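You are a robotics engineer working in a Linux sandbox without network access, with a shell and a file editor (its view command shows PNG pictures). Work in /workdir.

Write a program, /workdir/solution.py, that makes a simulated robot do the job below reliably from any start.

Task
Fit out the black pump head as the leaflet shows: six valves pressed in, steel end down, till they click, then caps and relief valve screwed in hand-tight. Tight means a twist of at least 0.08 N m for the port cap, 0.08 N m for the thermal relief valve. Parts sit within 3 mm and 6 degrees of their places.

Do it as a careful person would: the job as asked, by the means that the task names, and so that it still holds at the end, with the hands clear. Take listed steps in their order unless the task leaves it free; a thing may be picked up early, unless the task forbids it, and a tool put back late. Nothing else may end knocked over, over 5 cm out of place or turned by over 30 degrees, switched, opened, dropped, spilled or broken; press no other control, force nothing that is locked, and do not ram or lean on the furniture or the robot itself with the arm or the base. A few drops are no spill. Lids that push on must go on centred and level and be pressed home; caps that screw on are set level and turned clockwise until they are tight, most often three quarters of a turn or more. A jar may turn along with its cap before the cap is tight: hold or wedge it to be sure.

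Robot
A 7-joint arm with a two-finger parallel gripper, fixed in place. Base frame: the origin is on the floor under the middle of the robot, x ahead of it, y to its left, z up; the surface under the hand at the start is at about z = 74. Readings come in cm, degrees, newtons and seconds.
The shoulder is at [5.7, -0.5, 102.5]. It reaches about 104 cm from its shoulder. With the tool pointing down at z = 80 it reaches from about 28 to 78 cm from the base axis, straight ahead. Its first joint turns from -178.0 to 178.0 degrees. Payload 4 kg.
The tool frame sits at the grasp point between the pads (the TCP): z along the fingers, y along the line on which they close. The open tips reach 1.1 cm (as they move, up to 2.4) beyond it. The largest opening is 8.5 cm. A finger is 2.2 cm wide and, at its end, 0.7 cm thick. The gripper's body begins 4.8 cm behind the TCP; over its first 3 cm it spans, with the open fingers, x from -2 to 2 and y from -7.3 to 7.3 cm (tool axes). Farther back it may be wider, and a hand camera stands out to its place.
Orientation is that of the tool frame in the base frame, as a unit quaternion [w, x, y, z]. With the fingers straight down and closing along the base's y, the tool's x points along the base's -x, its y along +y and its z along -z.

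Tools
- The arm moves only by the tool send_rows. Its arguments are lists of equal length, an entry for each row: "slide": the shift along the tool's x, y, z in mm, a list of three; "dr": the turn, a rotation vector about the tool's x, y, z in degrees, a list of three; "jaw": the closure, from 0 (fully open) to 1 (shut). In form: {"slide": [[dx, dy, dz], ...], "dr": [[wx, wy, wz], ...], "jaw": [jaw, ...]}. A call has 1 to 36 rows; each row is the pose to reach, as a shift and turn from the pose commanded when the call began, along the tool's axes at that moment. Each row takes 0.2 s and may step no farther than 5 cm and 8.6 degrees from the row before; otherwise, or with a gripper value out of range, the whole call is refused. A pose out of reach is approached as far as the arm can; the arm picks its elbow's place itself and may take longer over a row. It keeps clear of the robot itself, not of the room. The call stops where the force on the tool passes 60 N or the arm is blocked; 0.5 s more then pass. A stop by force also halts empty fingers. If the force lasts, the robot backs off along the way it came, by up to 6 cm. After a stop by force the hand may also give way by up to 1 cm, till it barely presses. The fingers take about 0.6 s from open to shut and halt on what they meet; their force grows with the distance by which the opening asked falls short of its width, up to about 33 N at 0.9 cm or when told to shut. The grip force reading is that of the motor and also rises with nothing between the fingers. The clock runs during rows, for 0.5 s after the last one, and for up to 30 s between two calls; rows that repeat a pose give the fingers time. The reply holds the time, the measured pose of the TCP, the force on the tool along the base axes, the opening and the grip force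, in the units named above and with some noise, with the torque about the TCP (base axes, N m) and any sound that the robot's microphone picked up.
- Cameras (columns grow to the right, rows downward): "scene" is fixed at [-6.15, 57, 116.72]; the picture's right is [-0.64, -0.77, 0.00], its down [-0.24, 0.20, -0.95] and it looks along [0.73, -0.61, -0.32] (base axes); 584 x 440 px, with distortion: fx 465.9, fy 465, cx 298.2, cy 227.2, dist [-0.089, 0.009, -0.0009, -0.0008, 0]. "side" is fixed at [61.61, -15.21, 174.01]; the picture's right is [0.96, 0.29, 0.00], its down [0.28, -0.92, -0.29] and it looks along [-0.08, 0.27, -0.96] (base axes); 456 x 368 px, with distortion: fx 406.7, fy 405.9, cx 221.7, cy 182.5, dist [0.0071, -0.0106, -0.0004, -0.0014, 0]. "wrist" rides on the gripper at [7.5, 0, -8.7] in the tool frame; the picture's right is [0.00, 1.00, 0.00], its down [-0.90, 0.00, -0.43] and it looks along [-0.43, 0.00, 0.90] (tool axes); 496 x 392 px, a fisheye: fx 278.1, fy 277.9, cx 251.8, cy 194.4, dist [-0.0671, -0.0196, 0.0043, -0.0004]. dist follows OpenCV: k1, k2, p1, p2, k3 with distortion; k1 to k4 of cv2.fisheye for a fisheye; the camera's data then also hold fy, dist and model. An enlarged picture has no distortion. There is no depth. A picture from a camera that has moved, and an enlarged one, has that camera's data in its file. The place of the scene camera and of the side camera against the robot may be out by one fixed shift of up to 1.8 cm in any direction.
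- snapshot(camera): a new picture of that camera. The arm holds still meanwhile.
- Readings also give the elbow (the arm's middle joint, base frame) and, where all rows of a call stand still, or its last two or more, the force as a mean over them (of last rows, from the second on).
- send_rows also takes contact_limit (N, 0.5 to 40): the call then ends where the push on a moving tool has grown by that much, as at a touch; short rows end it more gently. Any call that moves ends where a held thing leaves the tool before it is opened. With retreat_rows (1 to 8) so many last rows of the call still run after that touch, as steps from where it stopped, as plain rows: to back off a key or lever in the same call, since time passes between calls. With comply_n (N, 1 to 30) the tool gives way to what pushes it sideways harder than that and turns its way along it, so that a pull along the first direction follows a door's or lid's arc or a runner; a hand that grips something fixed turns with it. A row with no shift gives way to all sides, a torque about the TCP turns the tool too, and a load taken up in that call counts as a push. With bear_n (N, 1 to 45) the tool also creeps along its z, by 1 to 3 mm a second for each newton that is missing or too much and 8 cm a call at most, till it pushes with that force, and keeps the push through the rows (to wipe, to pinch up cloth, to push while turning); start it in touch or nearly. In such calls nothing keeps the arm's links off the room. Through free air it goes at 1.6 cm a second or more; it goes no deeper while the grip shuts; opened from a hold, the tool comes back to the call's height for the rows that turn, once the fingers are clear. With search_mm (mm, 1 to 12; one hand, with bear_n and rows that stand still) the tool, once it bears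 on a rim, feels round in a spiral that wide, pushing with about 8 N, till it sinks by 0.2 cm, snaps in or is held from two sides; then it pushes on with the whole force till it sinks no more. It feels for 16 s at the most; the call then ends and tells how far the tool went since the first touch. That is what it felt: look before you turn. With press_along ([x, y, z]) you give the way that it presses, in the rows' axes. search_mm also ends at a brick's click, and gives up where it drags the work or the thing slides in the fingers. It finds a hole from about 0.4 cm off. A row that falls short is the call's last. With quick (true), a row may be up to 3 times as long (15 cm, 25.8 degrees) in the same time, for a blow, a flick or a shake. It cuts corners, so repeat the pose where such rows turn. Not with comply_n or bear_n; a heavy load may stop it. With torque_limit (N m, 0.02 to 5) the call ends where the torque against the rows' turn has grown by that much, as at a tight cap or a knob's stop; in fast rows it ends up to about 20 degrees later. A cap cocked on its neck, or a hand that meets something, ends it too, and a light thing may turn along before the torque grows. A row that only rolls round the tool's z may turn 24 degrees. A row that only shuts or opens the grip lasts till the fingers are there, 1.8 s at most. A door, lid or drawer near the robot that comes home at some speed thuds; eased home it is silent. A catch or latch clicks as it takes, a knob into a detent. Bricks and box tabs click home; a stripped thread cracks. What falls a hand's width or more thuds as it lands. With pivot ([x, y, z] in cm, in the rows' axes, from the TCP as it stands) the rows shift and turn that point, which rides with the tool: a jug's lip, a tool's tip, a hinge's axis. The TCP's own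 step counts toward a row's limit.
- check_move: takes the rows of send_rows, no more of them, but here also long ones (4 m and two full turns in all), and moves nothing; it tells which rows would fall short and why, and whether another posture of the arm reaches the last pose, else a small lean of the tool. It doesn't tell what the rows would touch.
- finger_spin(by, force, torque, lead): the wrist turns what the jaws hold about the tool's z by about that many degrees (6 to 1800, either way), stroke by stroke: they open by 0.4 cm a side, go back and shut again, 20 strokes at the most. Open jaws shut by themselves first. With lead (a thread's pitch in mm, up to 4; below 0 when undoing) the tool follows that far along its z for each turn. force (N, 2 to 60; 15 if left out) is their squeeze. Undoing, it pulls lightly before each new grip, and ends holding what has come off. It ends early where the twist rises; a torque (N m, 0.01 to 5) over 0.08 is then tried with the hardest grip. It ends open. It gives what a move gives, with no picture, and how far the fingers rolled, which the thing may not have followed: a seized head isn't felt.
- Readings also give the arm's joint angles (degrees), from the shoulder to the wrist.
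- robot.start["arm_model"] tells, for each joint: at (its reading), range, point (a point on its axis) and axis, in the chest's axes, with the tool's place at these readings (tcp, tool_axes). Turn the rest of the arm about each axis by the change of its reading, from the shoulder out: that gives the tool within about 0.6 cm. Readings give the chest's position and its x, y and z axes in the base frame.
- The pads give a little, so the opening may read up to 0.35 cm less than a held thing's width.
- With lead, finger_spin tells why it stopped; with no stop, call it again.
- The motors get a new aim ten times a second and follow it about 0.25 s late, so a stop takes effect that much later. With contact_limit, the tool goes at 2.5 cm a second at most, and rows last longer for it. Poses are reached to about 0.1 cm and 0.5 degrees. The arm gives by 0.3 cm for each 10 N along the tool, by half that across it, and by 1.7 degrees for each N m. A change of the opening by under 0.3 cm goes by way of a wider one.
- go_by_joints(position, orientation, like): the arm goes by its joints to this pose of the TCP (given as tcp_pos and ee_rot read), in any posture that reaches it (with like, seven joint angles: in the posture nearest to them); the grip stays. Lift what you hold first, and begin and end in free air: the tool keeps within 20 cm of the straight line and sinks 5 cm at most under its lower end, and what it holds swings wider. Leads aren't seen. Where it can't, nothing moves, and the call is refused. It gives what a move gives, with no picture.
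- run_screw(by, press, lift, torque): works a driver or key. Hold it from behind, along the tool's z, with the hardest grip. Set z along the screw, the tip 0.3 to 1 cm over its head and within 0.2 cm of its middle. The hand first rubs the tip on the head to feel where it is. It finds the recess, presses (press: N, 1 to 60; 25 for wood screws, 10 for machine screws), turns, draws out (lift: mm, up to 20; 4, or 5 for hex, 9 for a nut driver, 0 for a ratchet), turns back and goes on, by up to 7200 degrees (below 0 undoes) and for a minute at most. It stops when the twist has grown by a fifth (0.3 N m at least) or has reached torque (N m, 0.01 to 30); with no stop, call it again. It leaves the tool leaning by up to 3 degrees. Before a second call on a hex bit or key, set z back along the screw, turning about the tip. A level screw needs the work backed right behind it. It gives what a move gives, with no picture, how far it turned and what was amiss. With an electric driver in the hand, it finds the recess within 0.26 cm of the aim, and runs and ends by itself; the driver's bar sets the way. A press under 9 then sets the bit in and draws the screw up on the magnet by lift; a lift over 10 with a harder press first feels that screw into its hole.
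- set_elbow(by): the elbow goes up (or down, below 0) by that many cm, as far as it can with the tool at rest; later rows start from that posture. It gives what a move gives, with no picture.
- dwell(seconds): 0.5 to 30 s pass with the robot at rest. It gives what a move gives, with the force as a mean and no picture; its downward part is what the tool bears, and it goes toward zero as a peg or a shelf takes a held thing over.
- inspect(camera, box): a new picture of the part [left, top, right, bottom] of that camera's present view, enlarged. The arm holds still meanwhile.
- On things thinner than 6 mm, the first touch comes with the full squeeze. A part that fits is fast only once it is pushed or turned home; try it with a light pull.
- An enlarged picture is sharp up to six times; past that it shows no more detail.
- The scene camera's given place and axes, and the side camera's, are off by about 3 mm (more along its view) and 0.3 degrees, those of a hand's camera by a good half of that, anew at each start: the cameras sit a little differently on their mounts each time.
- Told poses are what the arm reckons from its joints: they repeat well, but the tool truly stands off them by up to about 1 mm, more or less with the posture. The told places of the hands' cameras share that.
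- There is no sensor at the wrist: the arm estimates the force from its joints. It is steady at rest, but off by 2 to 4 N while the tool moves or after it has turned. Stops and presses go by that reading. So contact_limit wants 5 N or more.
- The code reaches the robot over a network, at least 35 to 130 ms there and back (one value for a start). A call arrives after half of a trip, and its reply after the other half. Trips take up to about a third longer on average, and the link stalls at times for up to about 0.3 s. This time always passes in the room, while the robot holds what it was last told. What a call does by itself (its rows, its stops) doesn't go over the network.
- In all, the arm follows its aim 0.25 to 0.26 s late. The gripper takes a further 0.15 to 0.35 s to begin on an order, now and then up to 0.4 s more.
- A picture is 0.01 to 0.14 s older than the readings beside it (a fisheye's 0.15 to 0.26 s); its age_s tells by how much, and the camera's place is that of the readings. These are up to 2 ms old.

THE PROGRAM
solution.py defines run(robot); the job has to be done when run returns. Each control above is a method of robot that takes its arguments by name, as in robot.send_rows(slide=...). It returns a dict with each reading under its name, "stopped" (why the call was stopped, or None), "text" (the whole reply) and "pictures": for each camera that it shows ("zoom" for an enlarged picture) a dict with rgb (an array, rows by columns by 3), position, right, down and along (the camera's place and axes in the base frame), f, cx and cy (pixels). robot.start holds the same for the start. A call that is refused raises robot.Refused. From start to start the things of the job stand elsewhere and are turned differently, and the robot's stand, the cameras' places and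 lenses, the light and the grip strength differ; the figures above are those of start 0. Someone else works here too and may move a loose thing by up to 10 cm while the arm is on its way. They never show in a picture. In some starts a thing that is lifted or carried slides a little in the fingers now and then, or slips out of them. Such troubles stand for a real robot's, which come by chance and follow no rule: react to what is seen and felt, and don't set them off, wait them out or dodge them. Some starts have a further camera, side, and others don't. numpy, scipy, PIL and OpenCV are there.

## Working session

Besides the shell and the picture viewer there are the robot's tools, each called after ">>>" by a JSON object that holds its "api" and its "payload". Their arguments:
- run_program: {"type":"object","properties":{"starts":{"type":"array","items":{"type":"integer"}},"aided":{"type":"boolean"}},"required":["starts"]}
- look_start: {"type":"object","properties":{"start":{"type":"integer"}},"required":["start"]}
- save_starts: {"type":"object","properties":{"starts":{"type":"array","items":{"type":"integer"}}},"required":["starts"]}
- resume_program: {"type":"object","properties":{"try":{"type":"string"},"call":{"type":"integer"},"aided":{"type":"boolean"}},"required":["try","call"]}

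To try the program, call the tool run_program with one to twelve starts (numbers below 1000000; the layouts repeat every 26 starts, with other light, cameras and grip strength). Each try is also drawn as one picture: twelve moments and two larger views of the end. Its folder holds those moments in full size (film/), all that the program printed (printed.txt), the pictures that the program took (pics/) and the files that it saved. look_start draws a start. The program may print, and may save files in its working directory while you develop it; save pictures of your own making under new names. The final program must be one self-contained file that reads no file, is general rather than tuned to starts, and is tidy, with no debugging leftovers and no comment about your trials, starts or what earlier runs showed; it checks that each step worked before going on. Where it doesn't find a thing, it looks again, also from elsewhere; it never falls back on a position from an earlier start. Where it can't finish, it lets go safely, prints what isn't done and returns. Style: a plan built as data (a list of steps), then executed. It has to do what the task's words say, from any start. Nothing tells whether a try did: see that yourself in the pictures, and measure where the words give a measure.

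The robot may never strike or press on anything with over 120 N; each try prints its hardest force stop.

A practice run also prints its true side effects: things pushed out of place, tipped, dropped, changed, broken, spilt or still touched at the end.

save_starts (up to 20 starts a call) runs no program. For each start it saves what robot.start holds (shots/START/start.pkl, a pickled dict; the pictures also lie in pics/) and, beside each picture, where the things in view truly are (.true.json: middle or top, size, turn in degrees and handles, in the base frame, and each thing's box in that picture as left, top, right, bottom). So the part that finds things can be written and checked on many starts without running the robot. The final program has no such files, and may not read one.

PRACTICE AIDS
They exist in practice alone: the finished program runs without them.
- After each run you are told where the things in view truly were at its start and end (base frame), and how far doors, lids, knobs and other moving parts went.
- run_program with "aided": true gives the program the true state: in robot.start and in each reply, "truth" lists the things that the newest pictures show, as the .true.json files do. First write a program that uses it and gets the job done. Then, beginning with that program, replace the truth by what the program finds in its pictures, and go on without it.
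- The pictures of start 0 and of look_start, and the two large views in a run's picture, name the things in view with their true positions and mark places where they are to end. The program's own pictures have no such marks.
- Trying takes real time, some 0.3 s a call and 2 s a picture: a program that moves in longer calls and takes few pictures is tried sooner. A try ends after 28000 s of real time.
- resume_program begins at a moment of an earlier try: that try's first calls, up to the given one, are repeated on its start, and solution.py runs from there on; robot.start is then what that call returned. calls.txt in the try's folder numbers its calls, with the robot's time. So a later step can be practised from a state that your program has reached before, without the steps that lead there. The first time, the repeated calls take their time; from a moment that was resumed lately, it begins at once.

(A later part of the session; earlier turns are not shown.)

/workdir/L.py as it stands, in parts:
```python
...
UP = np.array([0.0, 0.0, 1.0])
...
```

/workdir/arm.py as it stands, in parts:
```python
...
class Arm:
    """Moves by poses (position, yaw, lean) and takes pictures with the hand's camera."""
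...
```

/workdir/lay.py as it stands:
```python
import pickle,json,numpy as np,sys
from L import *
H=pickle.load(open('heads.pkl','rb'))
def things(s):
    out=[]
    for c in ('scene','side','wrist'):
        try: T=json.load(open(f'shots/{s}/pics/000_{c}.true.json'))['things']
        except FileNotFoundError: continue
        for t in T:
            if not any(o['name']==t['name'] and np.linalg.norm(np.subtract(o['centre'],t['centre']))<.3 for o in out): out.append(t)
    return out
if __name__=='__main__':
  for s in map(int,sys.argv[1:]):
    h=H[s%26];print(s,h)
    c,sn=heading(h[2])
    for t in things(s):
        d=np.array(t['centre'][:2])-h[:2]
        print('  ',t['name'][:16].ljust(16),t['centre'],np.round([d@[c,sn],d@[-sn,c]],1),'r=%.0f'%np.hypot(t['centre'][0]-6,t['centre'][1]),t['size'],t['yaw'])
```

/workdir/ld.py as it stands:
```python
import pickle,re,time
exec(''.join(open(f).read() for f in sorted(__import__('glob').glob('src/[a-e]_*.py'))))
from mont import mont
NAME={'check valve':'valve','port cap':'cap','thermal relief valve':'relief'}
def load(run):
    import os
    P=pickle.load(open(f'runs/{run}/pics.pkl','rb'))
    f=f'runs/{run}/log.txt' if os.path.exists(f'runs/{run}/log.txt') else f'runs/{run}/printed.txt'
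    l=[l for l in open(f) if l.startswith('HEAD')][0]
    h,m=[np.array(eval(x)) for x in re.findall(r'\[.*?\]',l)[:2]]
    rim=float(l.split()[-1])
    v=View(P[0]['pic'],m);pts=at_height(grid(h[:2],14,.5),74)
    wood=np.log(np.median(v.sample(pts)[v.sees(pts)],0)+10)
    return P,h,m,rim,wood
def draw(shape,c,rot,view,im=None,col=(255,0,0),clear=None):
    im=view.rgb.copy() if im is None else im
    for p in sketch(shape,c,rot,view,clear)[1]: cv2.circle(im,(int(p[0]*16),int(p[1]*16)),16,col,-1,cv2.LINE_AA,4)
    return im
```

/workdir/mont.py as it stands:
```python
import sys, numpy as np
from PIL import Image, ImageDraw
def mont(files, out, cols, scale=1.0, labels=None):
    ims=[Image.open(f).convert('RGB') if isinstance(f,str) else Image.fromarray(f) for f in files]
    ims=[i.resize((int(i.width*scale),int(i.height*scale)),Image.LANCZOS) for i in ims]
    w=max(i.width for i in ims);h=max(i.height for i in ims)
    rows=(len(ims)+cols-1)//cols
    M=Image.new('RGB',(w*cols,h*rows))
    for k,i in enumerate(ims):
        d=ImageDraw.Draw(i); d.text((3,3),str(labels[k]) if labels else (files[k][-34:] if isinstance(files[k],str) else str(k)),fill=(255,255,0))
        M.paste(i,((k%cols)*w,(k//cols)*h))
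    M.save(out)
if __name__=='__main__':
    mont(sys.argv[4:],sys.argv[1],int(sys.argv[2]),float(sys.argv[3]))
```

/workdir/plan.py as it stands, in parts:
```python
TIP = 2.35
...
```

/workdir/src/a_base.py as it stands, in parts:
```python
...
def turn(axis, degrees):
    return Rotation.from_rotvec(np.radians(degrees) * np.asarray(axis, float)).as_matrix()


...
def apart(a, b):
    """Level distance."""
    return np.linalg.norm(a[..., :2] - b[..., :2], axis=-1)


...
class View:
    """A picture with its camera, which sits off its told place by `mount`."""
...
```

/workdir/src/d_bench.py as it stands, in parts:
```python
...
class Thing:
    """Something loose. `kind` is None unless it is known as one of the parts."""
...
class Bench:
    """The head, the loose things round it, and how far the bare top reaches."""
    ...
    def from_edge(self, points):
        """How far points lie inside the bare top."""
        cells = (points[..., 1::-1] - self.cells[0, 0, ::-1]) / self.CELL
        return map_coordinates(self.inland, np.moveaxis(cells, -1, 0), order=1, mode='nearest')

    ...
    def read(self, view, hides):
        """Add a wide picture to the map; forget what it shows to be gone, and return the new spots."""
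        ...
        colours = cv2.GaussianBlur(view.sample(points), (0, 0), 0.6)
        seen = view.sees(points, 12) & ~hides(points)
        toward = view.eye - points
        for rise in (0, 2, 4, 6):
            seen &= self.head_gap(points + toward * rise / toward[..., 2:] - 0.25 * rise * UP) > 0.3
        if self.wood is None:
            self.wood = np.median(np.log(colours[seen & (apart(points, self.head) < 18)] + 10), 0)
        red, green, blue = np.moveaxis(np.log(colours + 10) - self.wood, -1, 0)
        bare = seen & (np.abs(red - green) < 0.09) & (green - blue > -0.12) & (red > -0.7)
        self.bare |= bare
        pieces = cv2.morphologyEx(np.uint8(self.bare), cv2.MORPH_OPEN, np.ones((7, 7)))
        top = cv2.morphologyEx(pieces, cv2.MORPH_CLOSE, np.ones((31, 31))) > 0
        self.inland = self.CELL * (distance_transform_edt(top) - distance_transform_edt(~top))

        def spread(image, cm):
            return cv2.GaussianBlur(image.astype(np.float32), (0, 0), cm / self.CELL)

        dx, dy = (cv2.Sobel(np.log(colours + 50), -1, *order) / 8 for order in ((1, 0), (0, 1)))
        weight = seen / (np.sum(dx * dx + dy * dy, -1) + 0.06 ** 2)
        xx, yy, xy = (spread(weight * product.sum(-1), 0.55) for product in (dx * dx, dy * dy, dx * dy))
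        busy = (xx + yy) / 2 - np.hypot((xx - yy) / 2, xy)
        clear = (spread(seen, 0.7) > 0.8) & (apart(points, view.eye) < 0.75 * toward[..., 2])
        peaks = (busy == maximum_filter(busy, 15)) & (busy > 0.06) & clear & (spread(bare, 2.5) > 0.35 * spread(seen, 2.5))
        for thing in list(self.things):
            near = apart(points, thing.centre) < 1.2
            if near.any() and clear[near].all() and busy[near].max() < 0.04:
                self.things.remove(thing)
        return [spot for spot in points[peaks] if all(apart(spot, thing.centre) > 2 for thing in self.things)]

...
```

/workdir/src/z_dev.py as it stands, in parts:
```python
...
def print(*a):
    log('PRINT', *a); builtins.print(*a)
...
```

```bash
                view = arm.snapshot()
        raise Trouble('the pump head was not found')

    def measure_head(self, head, rim):
        """Fix the head's pose and the camera's mount by three pictures and a touch."""
        arm = self.arm
        bearing = arm.bearing(head)
        arm.raise_elbow(at_height(head[:2] - 4 * heading(bearing), rim + 14))
        views = []
        for yaw in (bearing + 90, bearing - 90, bearing):
            arm.move(at_height(head[:2] - 4 * heading(yaw), rim + 6), yaw, 0, width=8.5, rest=2)
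            views.append(arm.zoom(at_height(head, rim), 10))
        edges = [ring_edges(view, head, rim) for view in views]
        head, _, share = fit_head(views, edges, head, rim)
        if share < 0.6:
            return False
        rim = self.feel(port_places(head)[[0, 1, 3, 4]].mean(0), rim, 6, 1.2)
        arm.move(arm.tip + 4 * UP)
        if rim is None:
            return False
        head, arm.mount, _ = fit_head(views, edges, head, rim)
        self.bench = Bench(head, rim)
        return True

    def survey(self):
        """Look over the bench from a ring of places, other ones each time."""
        arm, bench = self.arm, self.bench
        first = arm.bearing(bench.head) + 30 * self.rounds
        self.rounds += 1
        for angle in first + np.arange(0, 360, 60):
            under = bench.head[:2] + 19 * heading(angle)
            yaw = arm.bearing(under)
            tip = at_height(under - 5 * heading(yaw), bench.z + 23)
            arm.travel(tip, yaw, arm.least_lean(tip, yaw, 10), self.level, width=8.5, rest=2)
            for spot in bench.read(arm.snapshot(), arm.hides):
                part = bench.recognise([self.clues(spot, 4)], spot, KINDS)
                if part is None or all(apart(part.centre, thing.centre) > 1.5 for thing in bench.things):
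                    bench.things.append(part or Thing(spot))

    def look_at(self, spot, half, sides):
        """Close pictures of a spot from several sides."""
        arm, clues = self.arm, []
        for side in sides:
            yaw = arm.bearing(spot) + side
            tip = at_height(spot[:2] - 2.5 * heading(yaw), max(self.level, spot[2] + 7))
            arm.travel(tip, yaw, arm.least_lean(tip, yaw), self.level, width=8.5, rest=2)
            clues.append(self.clues(spot, half))
        return clues

    def examine(self, thing):
        """Find out what an unknown thing is and how it lies."""
        bench = self.bench
        spot = at_height(thing.centre, bench.z + 1.2)
        part = bench.recognise(self.look_at(spot, 4.5, (-45, 45)), spot, KINDS, 2.0, fallen=True)
        thing.examined = True
        if part:
            bench.things = [other for other in bench.things
                            if other is not thing and apart(other.centre, part.centre) > 1.8] + [part]

    def locate(self, kind):
        """A loose part of this kind, a standing one if there is one."""
        bench = self.bench
        for _ in range(3):
            unknown = sorted((thing for thing in bench.things if not thing.kind and not thing.examined),
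                             key=lambda thing: apart(thing.centre, bench.head))
            for thing in [None] + unknown:
                if thing in bench.things:
                    self.examine(thing)
                parts = [part for part in bench.things if part.kind == kind]
                if parts:
                    return min(parts, key=lambda part: (not bench.stands(part), apart(part.centre, bench.head)))
            bench.things = [thing for thing in bench.things if thing.kind]
            self.survey()
        return None

    # ---- taking and putting down

    def room(self, tip, yaw, lean, width, but=None):
        """The least gap round the hand at a pose and on the way down to it."""
        points = tip + hand_outline(width) @ hand_down(yaw, lean).T
        return self.bench.gap(np.r_[points, points + 1.5 * UP, points + 3 * UP], but)

    def standing_grip(self, part):
        """The pose (tip, yaw, lean) with most room to take a standing part from above."""
        arm, kind = self.arm, KINDS[part.kind]
        bearing = arm.bearing(part.centre)
        sides = np.arange(-90, 91, 10)
        if part.kind == 'cap':
            sides = wrap(azimuth(part.rot[:, 0]) + 30 - bearing, 60) + np.arange(-60, 61, 60)
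        options = []
        for side in sides:
            yaw = bearing + side
            lean = arm.least_lean(at_height(part.centre, self.level + 1), yaw)
            tip = part.centre + UP * (SHAPES[part.kind].height / 2 - kind.depth + 1.1 * np.sin(np.radians(lean)))
            merit = min(self.room(tip, yaw, lean, kind.opening, part), 1.0) - 0.002 * abs(side) - 0.02 * lean
            options.append((merit, tip, yaw, lean))
        return max(options, key=lambda option: option[0])[1:]

    def take(self, part):
        """Check a standing part from just above it, and grip it."""
        arm, bench = self.arm, self.bench
        tip, yaw, lean = self.standing_grip(part)
        opening = KINDS[part.kind].opening
        arm.travel(at_height(tip, max(tip[2] + 3, bench.z + 5)), yaw, lean, self.level, width=opening, rest=2)
        bench.things.remove(part)
        seen = bench.recognise([self.clues(part.centre, 3.2)], part.centre, [part.kind], 0.8)
        if seen is None:
            raise Trouble('the part is not where it was')
        if part.kind == 'cap':
            yaw += wrap(azimuth(seen.rot[:, 0]) + 30 - yaw, 60)
        self.grip(seen, tip + at_height(seen.centre - part.centre, 0), yaw, lean)

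    def grip(self, part, tip, yaw, lean):
        arm = self.arm
        tip = tip - self.aside * hand_down(yaw, lean)[:, 1]
        arm.move(at_height(tip, arm.tip[2]), yaw, lean)
        arm.move(tip, contact_limit=8, step=0.5)
        if arm.at[2] > tip[2] + 0.4:
            raise Trouble('the fingers met something on the way down')
        arm.move(width=0, rest=1)
        if arm.width < 1.2:
            raise Trouble('the fingers shut on nothing')
        centre = (part.centre - arm.at) @ arm.turned
        self.held = Thing(np.array([centre[0], self.aside, centre[2]]), arm.turned.T @ part.rot, part.kind)

    def in_hand(self, tip, rot):
        """The held part as it is with the hand at that pose."""
        return Thing(tip + rot @ self.held.centre, rot @ self.held.rot, self.held.kind)

    def check_grip(self):
        if self.arm.width < 1.2:
            raise Slipped('the part slipped out of the fingers')

    def carry(self, goal, yaw, lean, above):
        """Bring the held part's lowest point to `above` over a goal; returns the tips' place for the goal itself."""
        arm = self.arm
        part = self.in_hand(np.zeros(3), hand_down(yaw, lean))
        tip = goal - part.centre + part.drop() * UP
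        level = self.bench.rim + 2.6 + tip[2] - goal[2]
        arrived = arm.travel(tip + above * UP, yaw, lean, level, step=3, rest=2)
        self.check_grip()
        if not arrived:
            raise Trouble('the arm did not get there')
        return tip

    def let_go(self, opening):
        self.arm.move(width=opening)
        self.held = None

    def free_place(self, leans):
        """A roomy spot of the bench and a yaw at which the hand can work there with these leans."""
        arm, bench = self.arm, self.bench
        spots = at_height(bench.cells[::10, ::10].reshape(-1, 2), bench.z + 1.2)
        space = np.minimum(bench.gap(spots[:, None]), bench.from_edge(spots) - 3)
        options = []
        for spot, free in zip(spots[space > 2], space[space > 2]):
            for yaw in arm.bearing(spot) + np.array([-90, -65, 65, 90]):
                if apart(spot, arm.shoulder) > 32 and all(42 < arm.stretch(spot, yaw, lean) < 68 for lean in leans):
                    points = np.concatenate([spot + hand_outline(4.5) @ hand_down(yaw, lean).T for lean in leans])
                    merit = min(bench.gap(points), bench.headroom(points), 2.5) + 0.2 * min(free, 6)
                    options.append((merit - 0.005 * apart(spot, arm.at), at_height(spot, bench.z), yaw))
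        if not options:
            raise Trouble('there is no room on the bench')
        return max(options, key=lambda option: option[0])[1:]

    def put_down(self, lean):
        """Set the held part on the bench with the hand at that lean, and return it as an unknown thing."""
        arm = self.arm
        spot, yaw = self.free_place((-30, 60))
        tip = self.carry(spot, yaw, lean, 2.0)
        arm.move(tip - 0.5 * UP, contact_limit=6, step=0.3)
        thing = Thing(at_height(self.in_hand(arm.at, arm.turned).centre, spot[2] + 1.2))
        self.let_go(arm.width + 1.4)
        arm.move(arm.tip + 3 * UP, step=1)
        self.bench.things.append(thing)
        return thing

    def turning_grip(self, part):
        """A pose to take a fallen part, and the lean that sets it down as nearly upright as can be."""
        arm, bench, axis = self.arm, self.bench, part.rot[:, 2]
        station = part.centre + axis * (KINDS[part.kind].station - SHAPES[part.kind].height / 2)
        bearing = arm.bearing(station)
        if abs(axis[2]) > 0.97:
            yaws = azimuth(part.rot[:, 0]) + 30 + np.arange(0, 360, 60 if part.kind == 'cap' else 15)
        else:
            yaws = azimuth(axis) + np.array([0, 180])
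        options = []
        for yaw in bearing + wrap(yaws - bearing):
            tilt = np.degrees(np.arctan2(axis[:2] @ heading(yaw), axis[2]))
            for lean in range(-35, 61, 5):
                rot = hand_down(yaw, lean)
                stretch = arm.stretch(station + 5 * UP, yaw, lean)
                if abs(yaw - bearing) > 115 or not (42 if lean > 30 else 30) < stretch < ARM_SPAN:
                    continue
                for deeper in (0.7, 0.4, 0.15):
                    tip = station + deeper * rot[:, 2]
                    points = tip + hand_outline(KINDS[part.kind].opening + 0.6) @ rot.T
                    tip = tip + UP * max(0, bench.z + 0.15 - points[:, 2].min())
                    room = self.room(tip, yaw, lean, KINDS[part.kind].opening + 0.6, part)
                    if abs(lean) > 20:
                        room = min(room, bench.headroom(points) + 1)
                    across, _, beyond = (tip - station) @ rot
                    merit = 3 * min(room, 0.4) + 1.5 * min(beyond, 0.3) + 0.2 * beyond - 0.3 * abs(across)
                    for goal in (0, -90, 90):
                        last = wrap(lean + tilt - goal)
                        if -36 <= last <= 63:
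                            cost = 0.8 * (goal != 0) + 0.002 * (abs(lean - 12) + abs(last - 12) + abs(yaw - bearing))
                            options.append((merit - cost, tip, yaw, lean, last))
        if not options:
            raise Trouble('the fallen part is out of reach')
        return max(options, key=lambda option: option[0])[1:]

    def turn_over(self, part):
        """Take a fallen part and set it down again, upright or a quarter turn from it."""
        arm = self.arm
        self.bench.things.remove(part)
        tip, yaw, lean, last = self.turning_grip(part)
        if not arm.travel(tip + 3.5 * UP, yaw, lean, self.level + 2, width=KINDS[part.kind].opening + 0.6):
            raise Trouble('the arm did not get there')
        self.grip(part, tip, yaw, lean)
        self.examine(self.put_down(last))

    # ---- fitting

    def measure_grip(self):
        """See how the part sits in the fingers now."""
        arm, shape = self.arm, SHAPES[self.held.kind]
        part, (ahead, across, _) = self.in_hand(arm.at, arm.turned), arm.turned.T
        clues = [self.clues(part.centre - 0.3 * UP, 3)]

        def between_fingers(points):
            return np.abs((points - arm.at) @ across - self.aside) < arm.width / 2

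        shifts = np.mgrid[-0.3:0.31:0.06, -0.24:0.25:0.06, -1.2:0.31:0.06].reshape(3, -1).T
        places = part.centre + shifts @ np.array([np.cross(UP, across), across, UP])
        rots = [turn(across, pitch) @ part.rot for pitch in range(-18, 19, 6)]
        guesses = [(part.centre, part.rot)] + [found[1:] for found in scan(shape, rots, places, clues)[:2]]
        free = np.array([[*ahead, 0, 0, 0], [*across, 0, 0, 0], [*arm.turned[:, 2], 0, 0, 0],
                         [0, 0, 0, *across / 2], [0, 0, 0, *UP]])
        fits = [polish(shape, *guess, clues, free, between_fingers) for guess in guesses]
        scores = [agreement(shape, *fit, clues, between_fingers)[0] for fit in fits]
        if max(scores) < 0.45:
            raise Trouble('the part does not sit in the fingers as it should')
        centre, rot = fits[np.argmax(scores)]
        self.held = Thing((centre - arm.at) @ arm.turned, arm.turned.T @ rot, self.held.kind)
        self.aside = self.held.centre[1]

    def set_in(self, port):
        """Carry the held part to a port and lower it in; let go only once it is deep enough."""
        arm, name = self.arm, self.held.kind
        kind, place = KINDS[name], self.bench.ports[port]
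        bearing = arm.bearing(place)
        yaw = bearing + wrap(self.bench.head[2] + 45 - bearing, 90)
        mouth = KINDS['valve'].stand if name == 'cap' else 0.0
        for miss in ((0, 0), (0, 0), (0.1, 0), (-0.1, 0), (0, 0.1), (0, -0.1)):
            if apart(arm.at, place) > 3:
                self.carry(place, yaw, arm.lean, 2.0)
            else:
                arm.move(arm.tip + UP * (place[2] + 2.0 - self.foot()[2]), step=1, rest=1)
            self.check_grip()
            self.measure_grip()
            axis = self.held.rot[:, 2]
            lean = np.degrees(np.arctan2(axis[0], -axis[2]))
            foot = self.held.centre - axis * SHAPES[name].height / 2
            tip = place + [*miss, 0] - hand_down(yaw, lean) @ foot
            lowest = max(tip[2] - kind.sink - 0.4, place[2] + 1.1 * abs(np.sin(np.radians(lean))) + 0.03)
            arm.follow([(*tip[:2], arm.tip[2], yaw, lean), (*tip[:2], tip[2] + mouth + 0.4, yaw, lean)], step=0.6)
            arm.steer(foot, place + [*miss, 0])
            arm.move(at_height(arm.tip, lowest), contact_limit=7, step=0.25)
            self.check_grip()
            if place[2] - self.foot()[2] > kind.sink - (0.3 if name == 'valve' else 0.2):
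                return self.let_go(arm.width + 0.8)
        raise Trouble('the part does not go into its port')

    def foot(self):
        part = self.in_hand(self.arm.at, self.arm.turned)
        return part.centre - part.rot[:, 2] * SHAPES[part.kind].height / 2

    def feel(self, place, top, force, above=0.8):
        """Push down with shut fingertips on what should reach up to `top`; its true height, or None."""
        arm = self.arm
        start = at_height(place, top + above) - self.aside * hand_down(arm.yaw)[:, 1]
        arm.travel(start, arm.yaw, 0, top + above)
        arm.move(width=0)
        return None if arm.move(start - 2 * above * UP, contact_limit=force, step=0.25) else arm.at[2]

    def press(self, step):
        """Press a valve till it clicks."""
        home = self.bench.rim + KINDS[step.kind].stand
        self.arm.heard = ''
        for force in (14, 22, 30):
            top = self.feel(self.bench.ports[step.port], home, force)
            self.arm.move(at_height(self.arm.tip, home + 1.2))
            if top is None or top > home + 0.45:
                break
            if 'snap' in self.arm.heard or top < home + 0.05:
                return
        raise Trouble('the valve did not click home')

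    def screw(self, step):
        """Turn a part in till it is tight, and feel that it has gone down."""
        arm, place, kind = self.arm, self.bench.ports[step.port], KINDS[step.kind]
        top, yaw = place[2] - kind.sink + SHAPES[step.kind].height, arm.yaw
        for _ in range(4):
            grip = at_height(place, top - 0.55 * kind.depth) - self.aside * hand_down(yaw)[:, 1]
            arm.move(at_height(grip, max(grip[2], arm.tip[2])), yaw, 0, width=kind.opening, step=1)
            arm.move(grip, contact_limit=8, step=0.4)
            tight = arm.spin(1260)
            arm.move(at_height(arm.tip, top + 0.8))
            arm.move(yaw=yaw, lean=0)
            top = self.feel(place, top - 0.3, 6)
            if top is None:
                break
            arm.move(at_height(arm.tip, top + 0.8))
            if tight and top < place[2] + kind.stand + 0.12:
                return
        raise Trouble(f'the {kind.name} did not screw home')

    def fit(self, step):
        """Carry out one step of the plan, trying again where something goes wrong."""
        bench, kind = self.bench, KINDS[step.kind]
        for _ in range(12):
            part = self.locate(step.kind)
            if part is None:
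                raise Trouble(f'no {kind.name} was found')
            try:
                if not bench.stands(part):
                    self.turn_over(part)
                    continue
                self.take(part)
                self.set_in(step.port)
                getattr(self, step.fastening)(step)
            except Trouble as trouble:
                print(f'{kind.name} {step.port + 1}: {trouble}; looking again')
                self.recover()
            else:
                centre = bench.ports[step.port] + UP * (kind.stand - SHAPES[step.kind].height / 2)
                bench.fitted.append(Thing(centre, kind=step.kind))
                return
        raise Trouble(f'the {kind.name} could not be fitted')

    def clear_away(self):
        """Put down what is held and lift the open hand clear."""
        arm = self.arm
        try:
            if self.held and arm.width > 1.2:
                self.put_down(np.clip(arm.lean, -30, 60))
        except Trouble as trouble:
            print(trouble)
        self.let_go(max(arm.width + 0.8, 2.8))
        arm.move(at_height(arm.tip, max(arm.tip[2], self.level + 3)))

    def recover(self):
        arm, bench = self.arm, self.bench
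        known = list(bench.things)
        self.clear_away()
        arm.raise_elbow(at_height(bench.head, bench.z + 23))
        self.survey()
        for thing in [thing for thing in bench.things if not thing.kind and thing not in known]:
            if thing in bench.things:
                self.examine(thing)


def run(robot):
    job, left = Job(robot), list(PLAN)
    try:
        job.find_head()
        job.survey()
        while left:
            job.fit(left[0])
            left.pop(0)
    except (Trouble, robot.Refused) as trouble:
        print(f'Stopped: {trouble}.')
    if job.bench:
        job.clear_away()
        job.arm.move(job.arm.tip + 8 * UP)
    if left:
        print('Not done:', ', '.join(f'{KINDS[step.kind].name} {step.port + 1}' for step in left))
    else:
        print('All parts are fitted.')
E
cat > src/z_dev.py <<'E'


# ================================================================ development wrapper
import functools, traceback
_run = run
_depth = [0]
def _fmt(v):
    if isinstance(v, Thing):
        return f"<{v.kind} {np.round(v.centre, 2).tolist()} tilt {np.degrees(np.arccos(np.clip(v.rot[2, 2], -1, 1))):.0f} az {azimuth(v.rot[:, 2]):.0f} x {azimuth(v.rot[:, 0]):.0f}>"
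    if isinstance(v, np.ndarray): return str(np.round(v, 2).tolist()) if v.size < 8 else 'arr'
    if isinstance(v, (float, np.floating)): return f'{v:.2f}'
    if isinstance(v, Step): return f'{v.kind} {v.port}'
    if isinstance(v, (list, tuple)): return '(' + ','.join(_fmt(x) for x in v[:8]) + ')'
    if isinstance(v, (Clues, View, dict)) or callable(v): return '.'
    return str(v)
def _near(spy, c):
    T = spy.truth or []
    if not T: return ''
    t = min(T, key=lambda t: np.linalg.norm(np.subtract(t['centre'], c)))
    return f"T:{t['name'][:11]} {t['centre']} tilt {t['tilt']} yaw {t['yaw']}"
def _trace(cls, name, spy):
    f = getattr(cls, name)
    @functools.wraps(f)
    def g(self, *a, **k):
        if name == 'fit': log('==', _fmt(a[0])); spy.step = _fmt(a[0])
        old = spy.tag; spy.tag = f'{getattr(spy, "step", "")}/{name}'
        if name not in ('recognise', 'read', 'standing_grip', 'turning_grip', 'free_place', 'locate'): log('>', name, _fmt(a))
        try: r = f(self, *a, **k)
        except Exception as e:
            log('!', name, repr(e)); raise
        finally: spy.tag = old
        x = ''
        if name == 'recognise': x = _fmt(a[1]) + ' ' + _near(spy, r.centre if r else a[1]) + ' ' + ' '.join(_AG[-12:]); _AG.clear()
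        if name == 'measure_grip': x = _fmt(self.held.centre) + _fmt(self.held.rot[:, 2]) + _near(spy, self.arm.at) + ' ' + ' '.join(_AG); _AG.clear()
        if name in ('set_in', 'press', 'screw', 'put_down', 'feel'): x = _near(spy, self.arm.at - UP)
        if name == 'measure_head' and r: log('HEAD', self.bench.head.tolist(), self.arm.mount.tolist(), self.bench.rim)
        if name == 'survey': x = ' '.join(f'{t.kind}{np.round(t.centre[:2], 1).tolist()}' for t in self.bench.things); spy.maps.append((self.bench.bare.copy(), self.bench.inland.astype('f2'), self.bench.wood))
        if r is not None or x: log('<', name, _fmt(r), x)
        return r
    setattr(cls, name, g)
_AG = []
_agreement = agreement
def agreement(shape, *a, **k):
    r = _agreement(shape, *a, **k)
    _AG.append([n for n, s in SHAPES.items() if s is shape][0][0] + '%.2f/%.2f' % tuple(r))
    return r
def print(*a):
    log('PRINT', *a); builtins.print(*a)
def run(robot):
    spy = Spy(robot); spy.maps = []; spy.step = ''
    for n in [n for n, f in vars(Job).items() if callable(f) and n not in ('__init__', 'clues', 'room', 'in_hand', 'check_grip', 'foot', 'look_at', 'let_go')]: _trace(Job, n, spy)
    _trace(Bench, 'recognise', spy)
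    try: _run(spy)
    except Exception: log(traceback.format_exc()); raise
    finally:
        spy.save(); pickle.dump(spy.maps, open('maps.pkl', 'wb'))
E
cat > mk.sh <<'E'
#!/bin/bash
# ./mk.sh        -> final file;  ./mk.sh dev [extra.py] -> with logging
cd /workdir
if [ "$1" = dev ]; then shift; cat src/[a-e]_*.py dev.py src/z_dev.py "$@" > solution.py; else cat src/[a-e]_*.py > solution.py; fi
python -c "import ast;ast.parse(open('solution.py').read())"
E
sed -i "s/^exec(open('base.py').*/exec(''.join(open(f).read() for f in sorted(__import__('glob').glob('src\/[a-e]_*.py'))))/" ld.py
cat > t8.py <<'E'
from ld import *
import lay
ims=[]
for s in (1,8,10,4):
    P,h,m,rim,wood=load(f'008_start{s}')
    B=Bench(h,rim);T=np.array([t['centre'] for t in lay.things(s)])
    class A: eye_in_hand=np.array([7.5,0,-8.7-TIP]); hides=Arm.hides
    for p in P[:3]:
        a=A();a.turned=Rotation.from_quat(np.roll(p['rot'],-1)).as_matrix();a.at=p['tcp']+TIP*a.turned[:,2]
        t0=time.time();sp=B.read(View(p['pic'],m),a.hides);B.things+=[Thing(x) for x in sp]
    d=apart(np.array([t.centre for t in B.things])[:,None],T[None]);print(s,len(B.things),d.min(0).round(1),round(time.time()-t0,2))
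    im=np.dstack([B.bare*200,(B.inland>0)*200,np.clip(B.inland*10,0,255)]).astype(np.uint8)
    for t in B.things: cv2.circle(im,tuple(int(v) for v in (t.centre[:2]-B.cells[0,0])/B.CELL),5,(255,255,255),1)
    ims.append(im)
mont(ims,'v/a.png',4)
E
python t8.py
```

```text
1 32 [0.7 0.6 0.3 0.4 0.4 0.8 0.8 0.8 0.5 0.4 0.5 0.7 0.5] 0.35
8 29 [0.5 0.5 0.2 0.9 0.6 0.2 0.2 0.4 0.9 0.9 2.1 0.9 0.7] 0.35
10 27 [0.5 0.6 0.4 0.2 0.2 0.4 0.3 0.6 0.9 1.  7.2 0.5 0.6] 0.35
4 34 [0.5 0.4 0.5 0.5 0.6 0.5 1.1 0.5 0.5 0.8 0.4 0.7 0.9] 0.38
```

View /workdir/v/a.png

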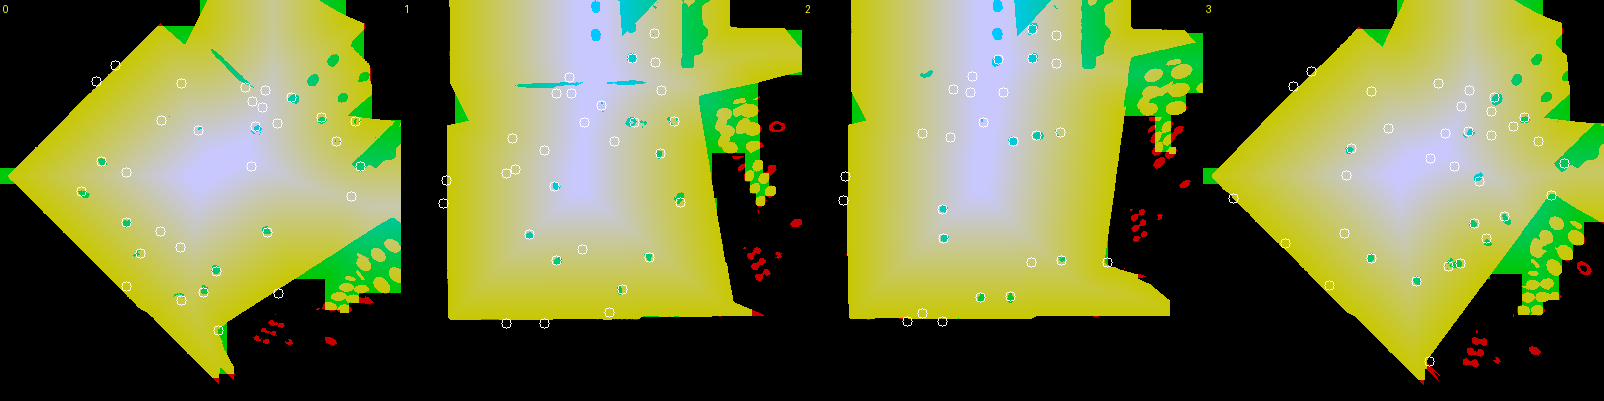

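```bash
cd /workdir && python - <<'E'
s=open('src/d_bench.py').read()
s=s.replace("(green - blue > -0.12) & (red > -0.7)","(np.abs(green - blue - 0.03) < 0.15) & (red > -0.7)")
s=s.replace("busy = (xx + yy) / 2 - np.hypot((xx - yy) / 2, xy)","busy = (xx + yy) / 2 - 1.25 * np.hypot((xx - yy) / 2, xy)")
open('src/d_bench.py','w').write(s)
E
cat > t8.py <<'E'
from ld import *
import lay,inspect
src=open('src/d_bench.py').read().replace("        for thing in list(self.things):","        self.dbg=(points[peaks],busy[peaks],busy,clear)\n        for thing in list(self.things):")
exec(src)
tp=[];fp=[]
for s in range(1,13):
    P,h,m,rim,wood=load(f'008_start{s}')
    B=Bench(h,rim);T=np.array([t['centre'] for t in lay.things(s)])
    class A: eye_in_hand=np.array([7.5,0,-8.7-TIP]); hides=Arm.hides
    for p in P[:3]:
        a=A();a.turned=Rotation.from_quat(np.roll(p['rot'],-1)).as_matrix();a.at=p['tcp']+TIP*a.turned[:,2]
        sp=B.read(View(p['pic'],m),a.hides);B.things+=[Thing(x) for x in sp]
        for x,b in zip(*B.dbg[:2]):
            l=(x[:2]-h[:2])@turn(UP,h[2])[:2,:2]
            if apart(T,x).min()>1.5 and l[0]<26: fp.append((round(float(b),2),s,l.round().tolist()))
        for t in T:
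            n=apart(B.cells,t)<1.2
            if n.any() and B.dbg[3][n].all(): tp.append(B.dbg[2][n].max())
print(np.sort(tp)[:20].round(2),np.median(tp));print(sorted(fp)[::-1][:40],len(fp))
E
python t8.py
```

```text
[0.24 0.25 0.26 0.27 0.27 0.28 0.28 0.28 0.28 0.28 0.29 0.29 0.3  0.3
 0.3  0.3  0.3  0.3  0.3  0.3 ] 0.3509036
[(0.36, 8, [16.0, 7.0]), (0.35, 8, [15.0, 6.0]), (0.34, 5, [2.0, 14.0]), (0.34, 4, [-1.0, 17.0]), (0.33, 2, [20.0, 27.0]), (0.31, 2, [-24.0, 21.0]), (0.31, 2, [-24.0, 7.0]), (0.3, 8, [-25.0, -11.0]), (0.29, 10, [-24.0, -19.0]), (0.29, 9, [5.0, -31.0]), (0.28, 10, [-12.0, 21.0]), (0.28, 9, [-12.0, 24.0]), (0.28, 3, [24.0, -4.0]), (0.28, 3, [-14.0, 20.0]), (0.28, 2, [-24.0, 0.0]), (0.28, 2, [-24.0, -12.0]), (0.27, 5, [1.0, -31.0]), (0.27, 2, [-24.0, -1.0]), (0.26, 11, [-16.0, 21.0]), (0.26, 7, [-24.0, -11.0]), (0.26, 5, [-14.0, 25.0]), (0.26, 4, [26.0, 5.0]), (0.26, 3, [24.0, -8.0]), (0.26, 3, [2.0, -31.0]), (0.26, 2, [11.0, 25.0]), (0.26, 2, [-23.0, 5.0]), (0.26, 2, [-24.0, 15.0]), (0.26, 2, [-24.0, -10.0]), (0.26, 1, [-16.0, 21.0]), (0.25, 12, [-25.0, -19.0]), (0.25, 8, [-25.0, -19.0]), (0.25, 7, [-0.0, -31.0]), (0.24, 12, [-24.0, -12.0]), (0.24, 4, [22.0, 20.0]), (0.24, 4, [0.0, -32.0]), (0.24, 2, [-24.0, -15.0]), (0.23, 11, [4.0, -31.0]), (0.23, 10, [-0.0, -32.0]), (0.23, 7, [-16.0, 22.0]), (0.23, 2, [23.0, 24.0])] 178
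```

```bash
cd /workdir && python - <<'E'
s=open('src/d_bench.py').read()
s=s.replace("(busy > 0.06)","(busy > 0.15)").replace("busy[near].max() < 0.04","busy[near].max() < 0.1")
open('src/d_bench.py','w').write(s)
s=open('src/e_job.py').read()
s=s.replace("""                    bench.things.append(part or Thing(spot))
""","""                    bench.things.append(part or Thing(spot))
        bench.things = [thing for thing in bench.things if thing.kind or bench.from_edge(thing.centre[None]) > 0]
""")
open('src/e_job.py','w').write(s)
E
./mk.sh dev
```

```text
(no output)
```

>>> {"api": "run_program", "payload": {"starts": [7,10], "aided": true}}

```text
start 7: the program ran to its end; ended at 1147 s after 396 calls; force stops 0; side effects: none; picture: runs/011_start7/film.png
truly, at the start (base frame, cm): check valve middle [36.5, -33.2, 75.2], turned 137.0 degrees; check valve middle [57.9, -11.3, 75.2], turned 36.0 degrees; check valve middle [51.3, -9.0, 75.2], turned -84.0 degrees; check valve middle [70.7, -8.9, 75.2], turned 146.0 degrees; check valve middle [59.3, -6.7, 75.2], turned -139.0 degrees; check valve middle [66.2, -3.1, 75.2], turned -21.0 degrees; port cap middle [68.7, -35.4, 75.1], turned 91.0 degrees; port cap middle [54.4, -40.0, 75.1], turned 106.0 degrees; port cap middle [61.8, -44.9, 75.1], turned 16.0 degrees; port cap middle [42.7, -31.7, 75.1], turned -168.0 degrees; port cap middle [41.8, -19.3, 75.1], turned 38.0 degrees; port cap middle [68.2, -45.7, 75.1], turned 46.0 degrees; thermal relief valve middle [45.6, -13.2, 76.1], turned 42.0 degrees
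truly, at the end (base frame, cm): check valve middle [51.3, -19.4, 79.5], turned 140.0 degrees; check valve middle [56.3, -19.4, 79.5], turned -5.0 degrees; check valve middle [56.3, -24.0, 79.5], turned -119.0 degrees; check valve middle [51.3, -24.0, 79.5], turned 111.0 degrees; check valve middle [56.3, -28.6, 79.5], turned -179.0 degrees; check valve middle [51.3, -28.6, 79.5], turned -61.0 degrees; port cap middle [51.3, -19.4, 80.1], turned 106.0 degrees; port cap middle [56.3, -28.6, 80.1], turned 105.0 degrees; port cap middle [51.3, -24.0, 80.1], turned -15.0 degrees; port cap middle [56.3, -24.0, 80.1], turned 165.0 degrees; port cap middle [56.3, -19.4, 80.1], turned 46.0 degrees; port cap middle [51.3, -28.6, 80.1], turned 46.0 degrees; thermal relief valve middle [60.5, -24.0, 81.1], turned 16.0 degrees; valve leaflet middle [87.9, -27.5, 87.3], turned -83.0 degrees; ceramic plunger middle [59.2, -51.7, 75.5], turned 95.0 degrees; plunger nut middle [65.2, -52.1, 74.6], turned 95.0 degrees
truly, parts that move: light switch rocker turns from -7 (shut) to 7 (open) degrees: 7 at the start, 7 to 7 on the way, 7 at the end
All parts are fitted.

start 10: the program ran to its end; ended at 1672 s after 707 calls; force stops 0; side effects: none; picture: runs/011_start10/film.png
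truly, at the start (base frame, cm): check valve middle [42.2, -22.4, 75.2], turned -97.0 degrees; check valve middle [55.6, -35.7, 75.2], turned 9.0 degrees; check valve middle [60.8, -36.8, 75.2], turned -126.0 degrees; check valve middle [49.6, -4.9, 75.2], turned 86.0 degrees; check valve middle [42.3, -16.6, 75.2], turned 118.0 degrees; check valve middle [55.4, -4.5, 75.2], turned 52.0 degrees; port cap middle [43.2, -36.8, 75.1], turned -63.0 degrees; port cap middle [49.5, -39.8, 75.1], turned -19.0 degrees; port cap middle [37.0, -38.1, 75.1], turned -62.0 degrees; port cap middle [59.6, -10.7, 75.1], turned -143.0 degrees; port cap middle [38.0, -50.2, 75.1], turned 161.0 degrees; port cap middle [65.8, -37.9, 75.1], turned -152.0 degrees; thermal relief valve middle [65.3, -12.7, 76.1], turned -71.0 degrees
truly, at the end (base frame, cm): check valve middle [56.3, -19.4, 79.5], turned -111.0 degrees; check valve middle [56.3, -24.0, 79.5], turned 30.0 degrees; check valve middle [51.3, -19.4, 79.5], turned -137.0 degrees; check valve middle [51.3, -28.6, 79.5], turned 49.0 degrees; check valve middle [56.3, -28.6, 79.5], turned 96.0 degrees; check valve middle [51.3, -24.0, 79.5], turned 17.0 degrees; port cap middle [56.3, -28.6, 80.1], turned -71.0 degrees; port cap middle [56.3, -24.0, 80.1], turned -14.0 degrees; port cap middle [51.3, -24.0, 80.1], turned -75.0 degrees; port cap middle [56.3, -19.4, 80.1], turned 165.0 degrees; port cap middle [51.3, -28.6, 80.1], turned 166.0 degrees; port cap middle [51.3, -19.4, 80.1], turned 166.0 degrees; thermal relief valve middle [60.5, -24.0, 81.1], turned -103.0 degrees
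truly, parts that move: light switch rocker turns from -7 (shut) to 7 (open) degrees: 7 at the start, 7 to 7 on the way, 7 at the end; door lever turns from 0 (shut) to 40 (open) degrees: -0 at the start, -0 to -0 on the way, -0 at the end
port cap 6: the part is not where it was; looking again
port cap 6: the part is not where it was; looking again
thermal relief valve 7: the thermal relief valve did not screw home; looking again
Stopped: no thermal relief valve was found.
Not done: thermal relief valve 7
```

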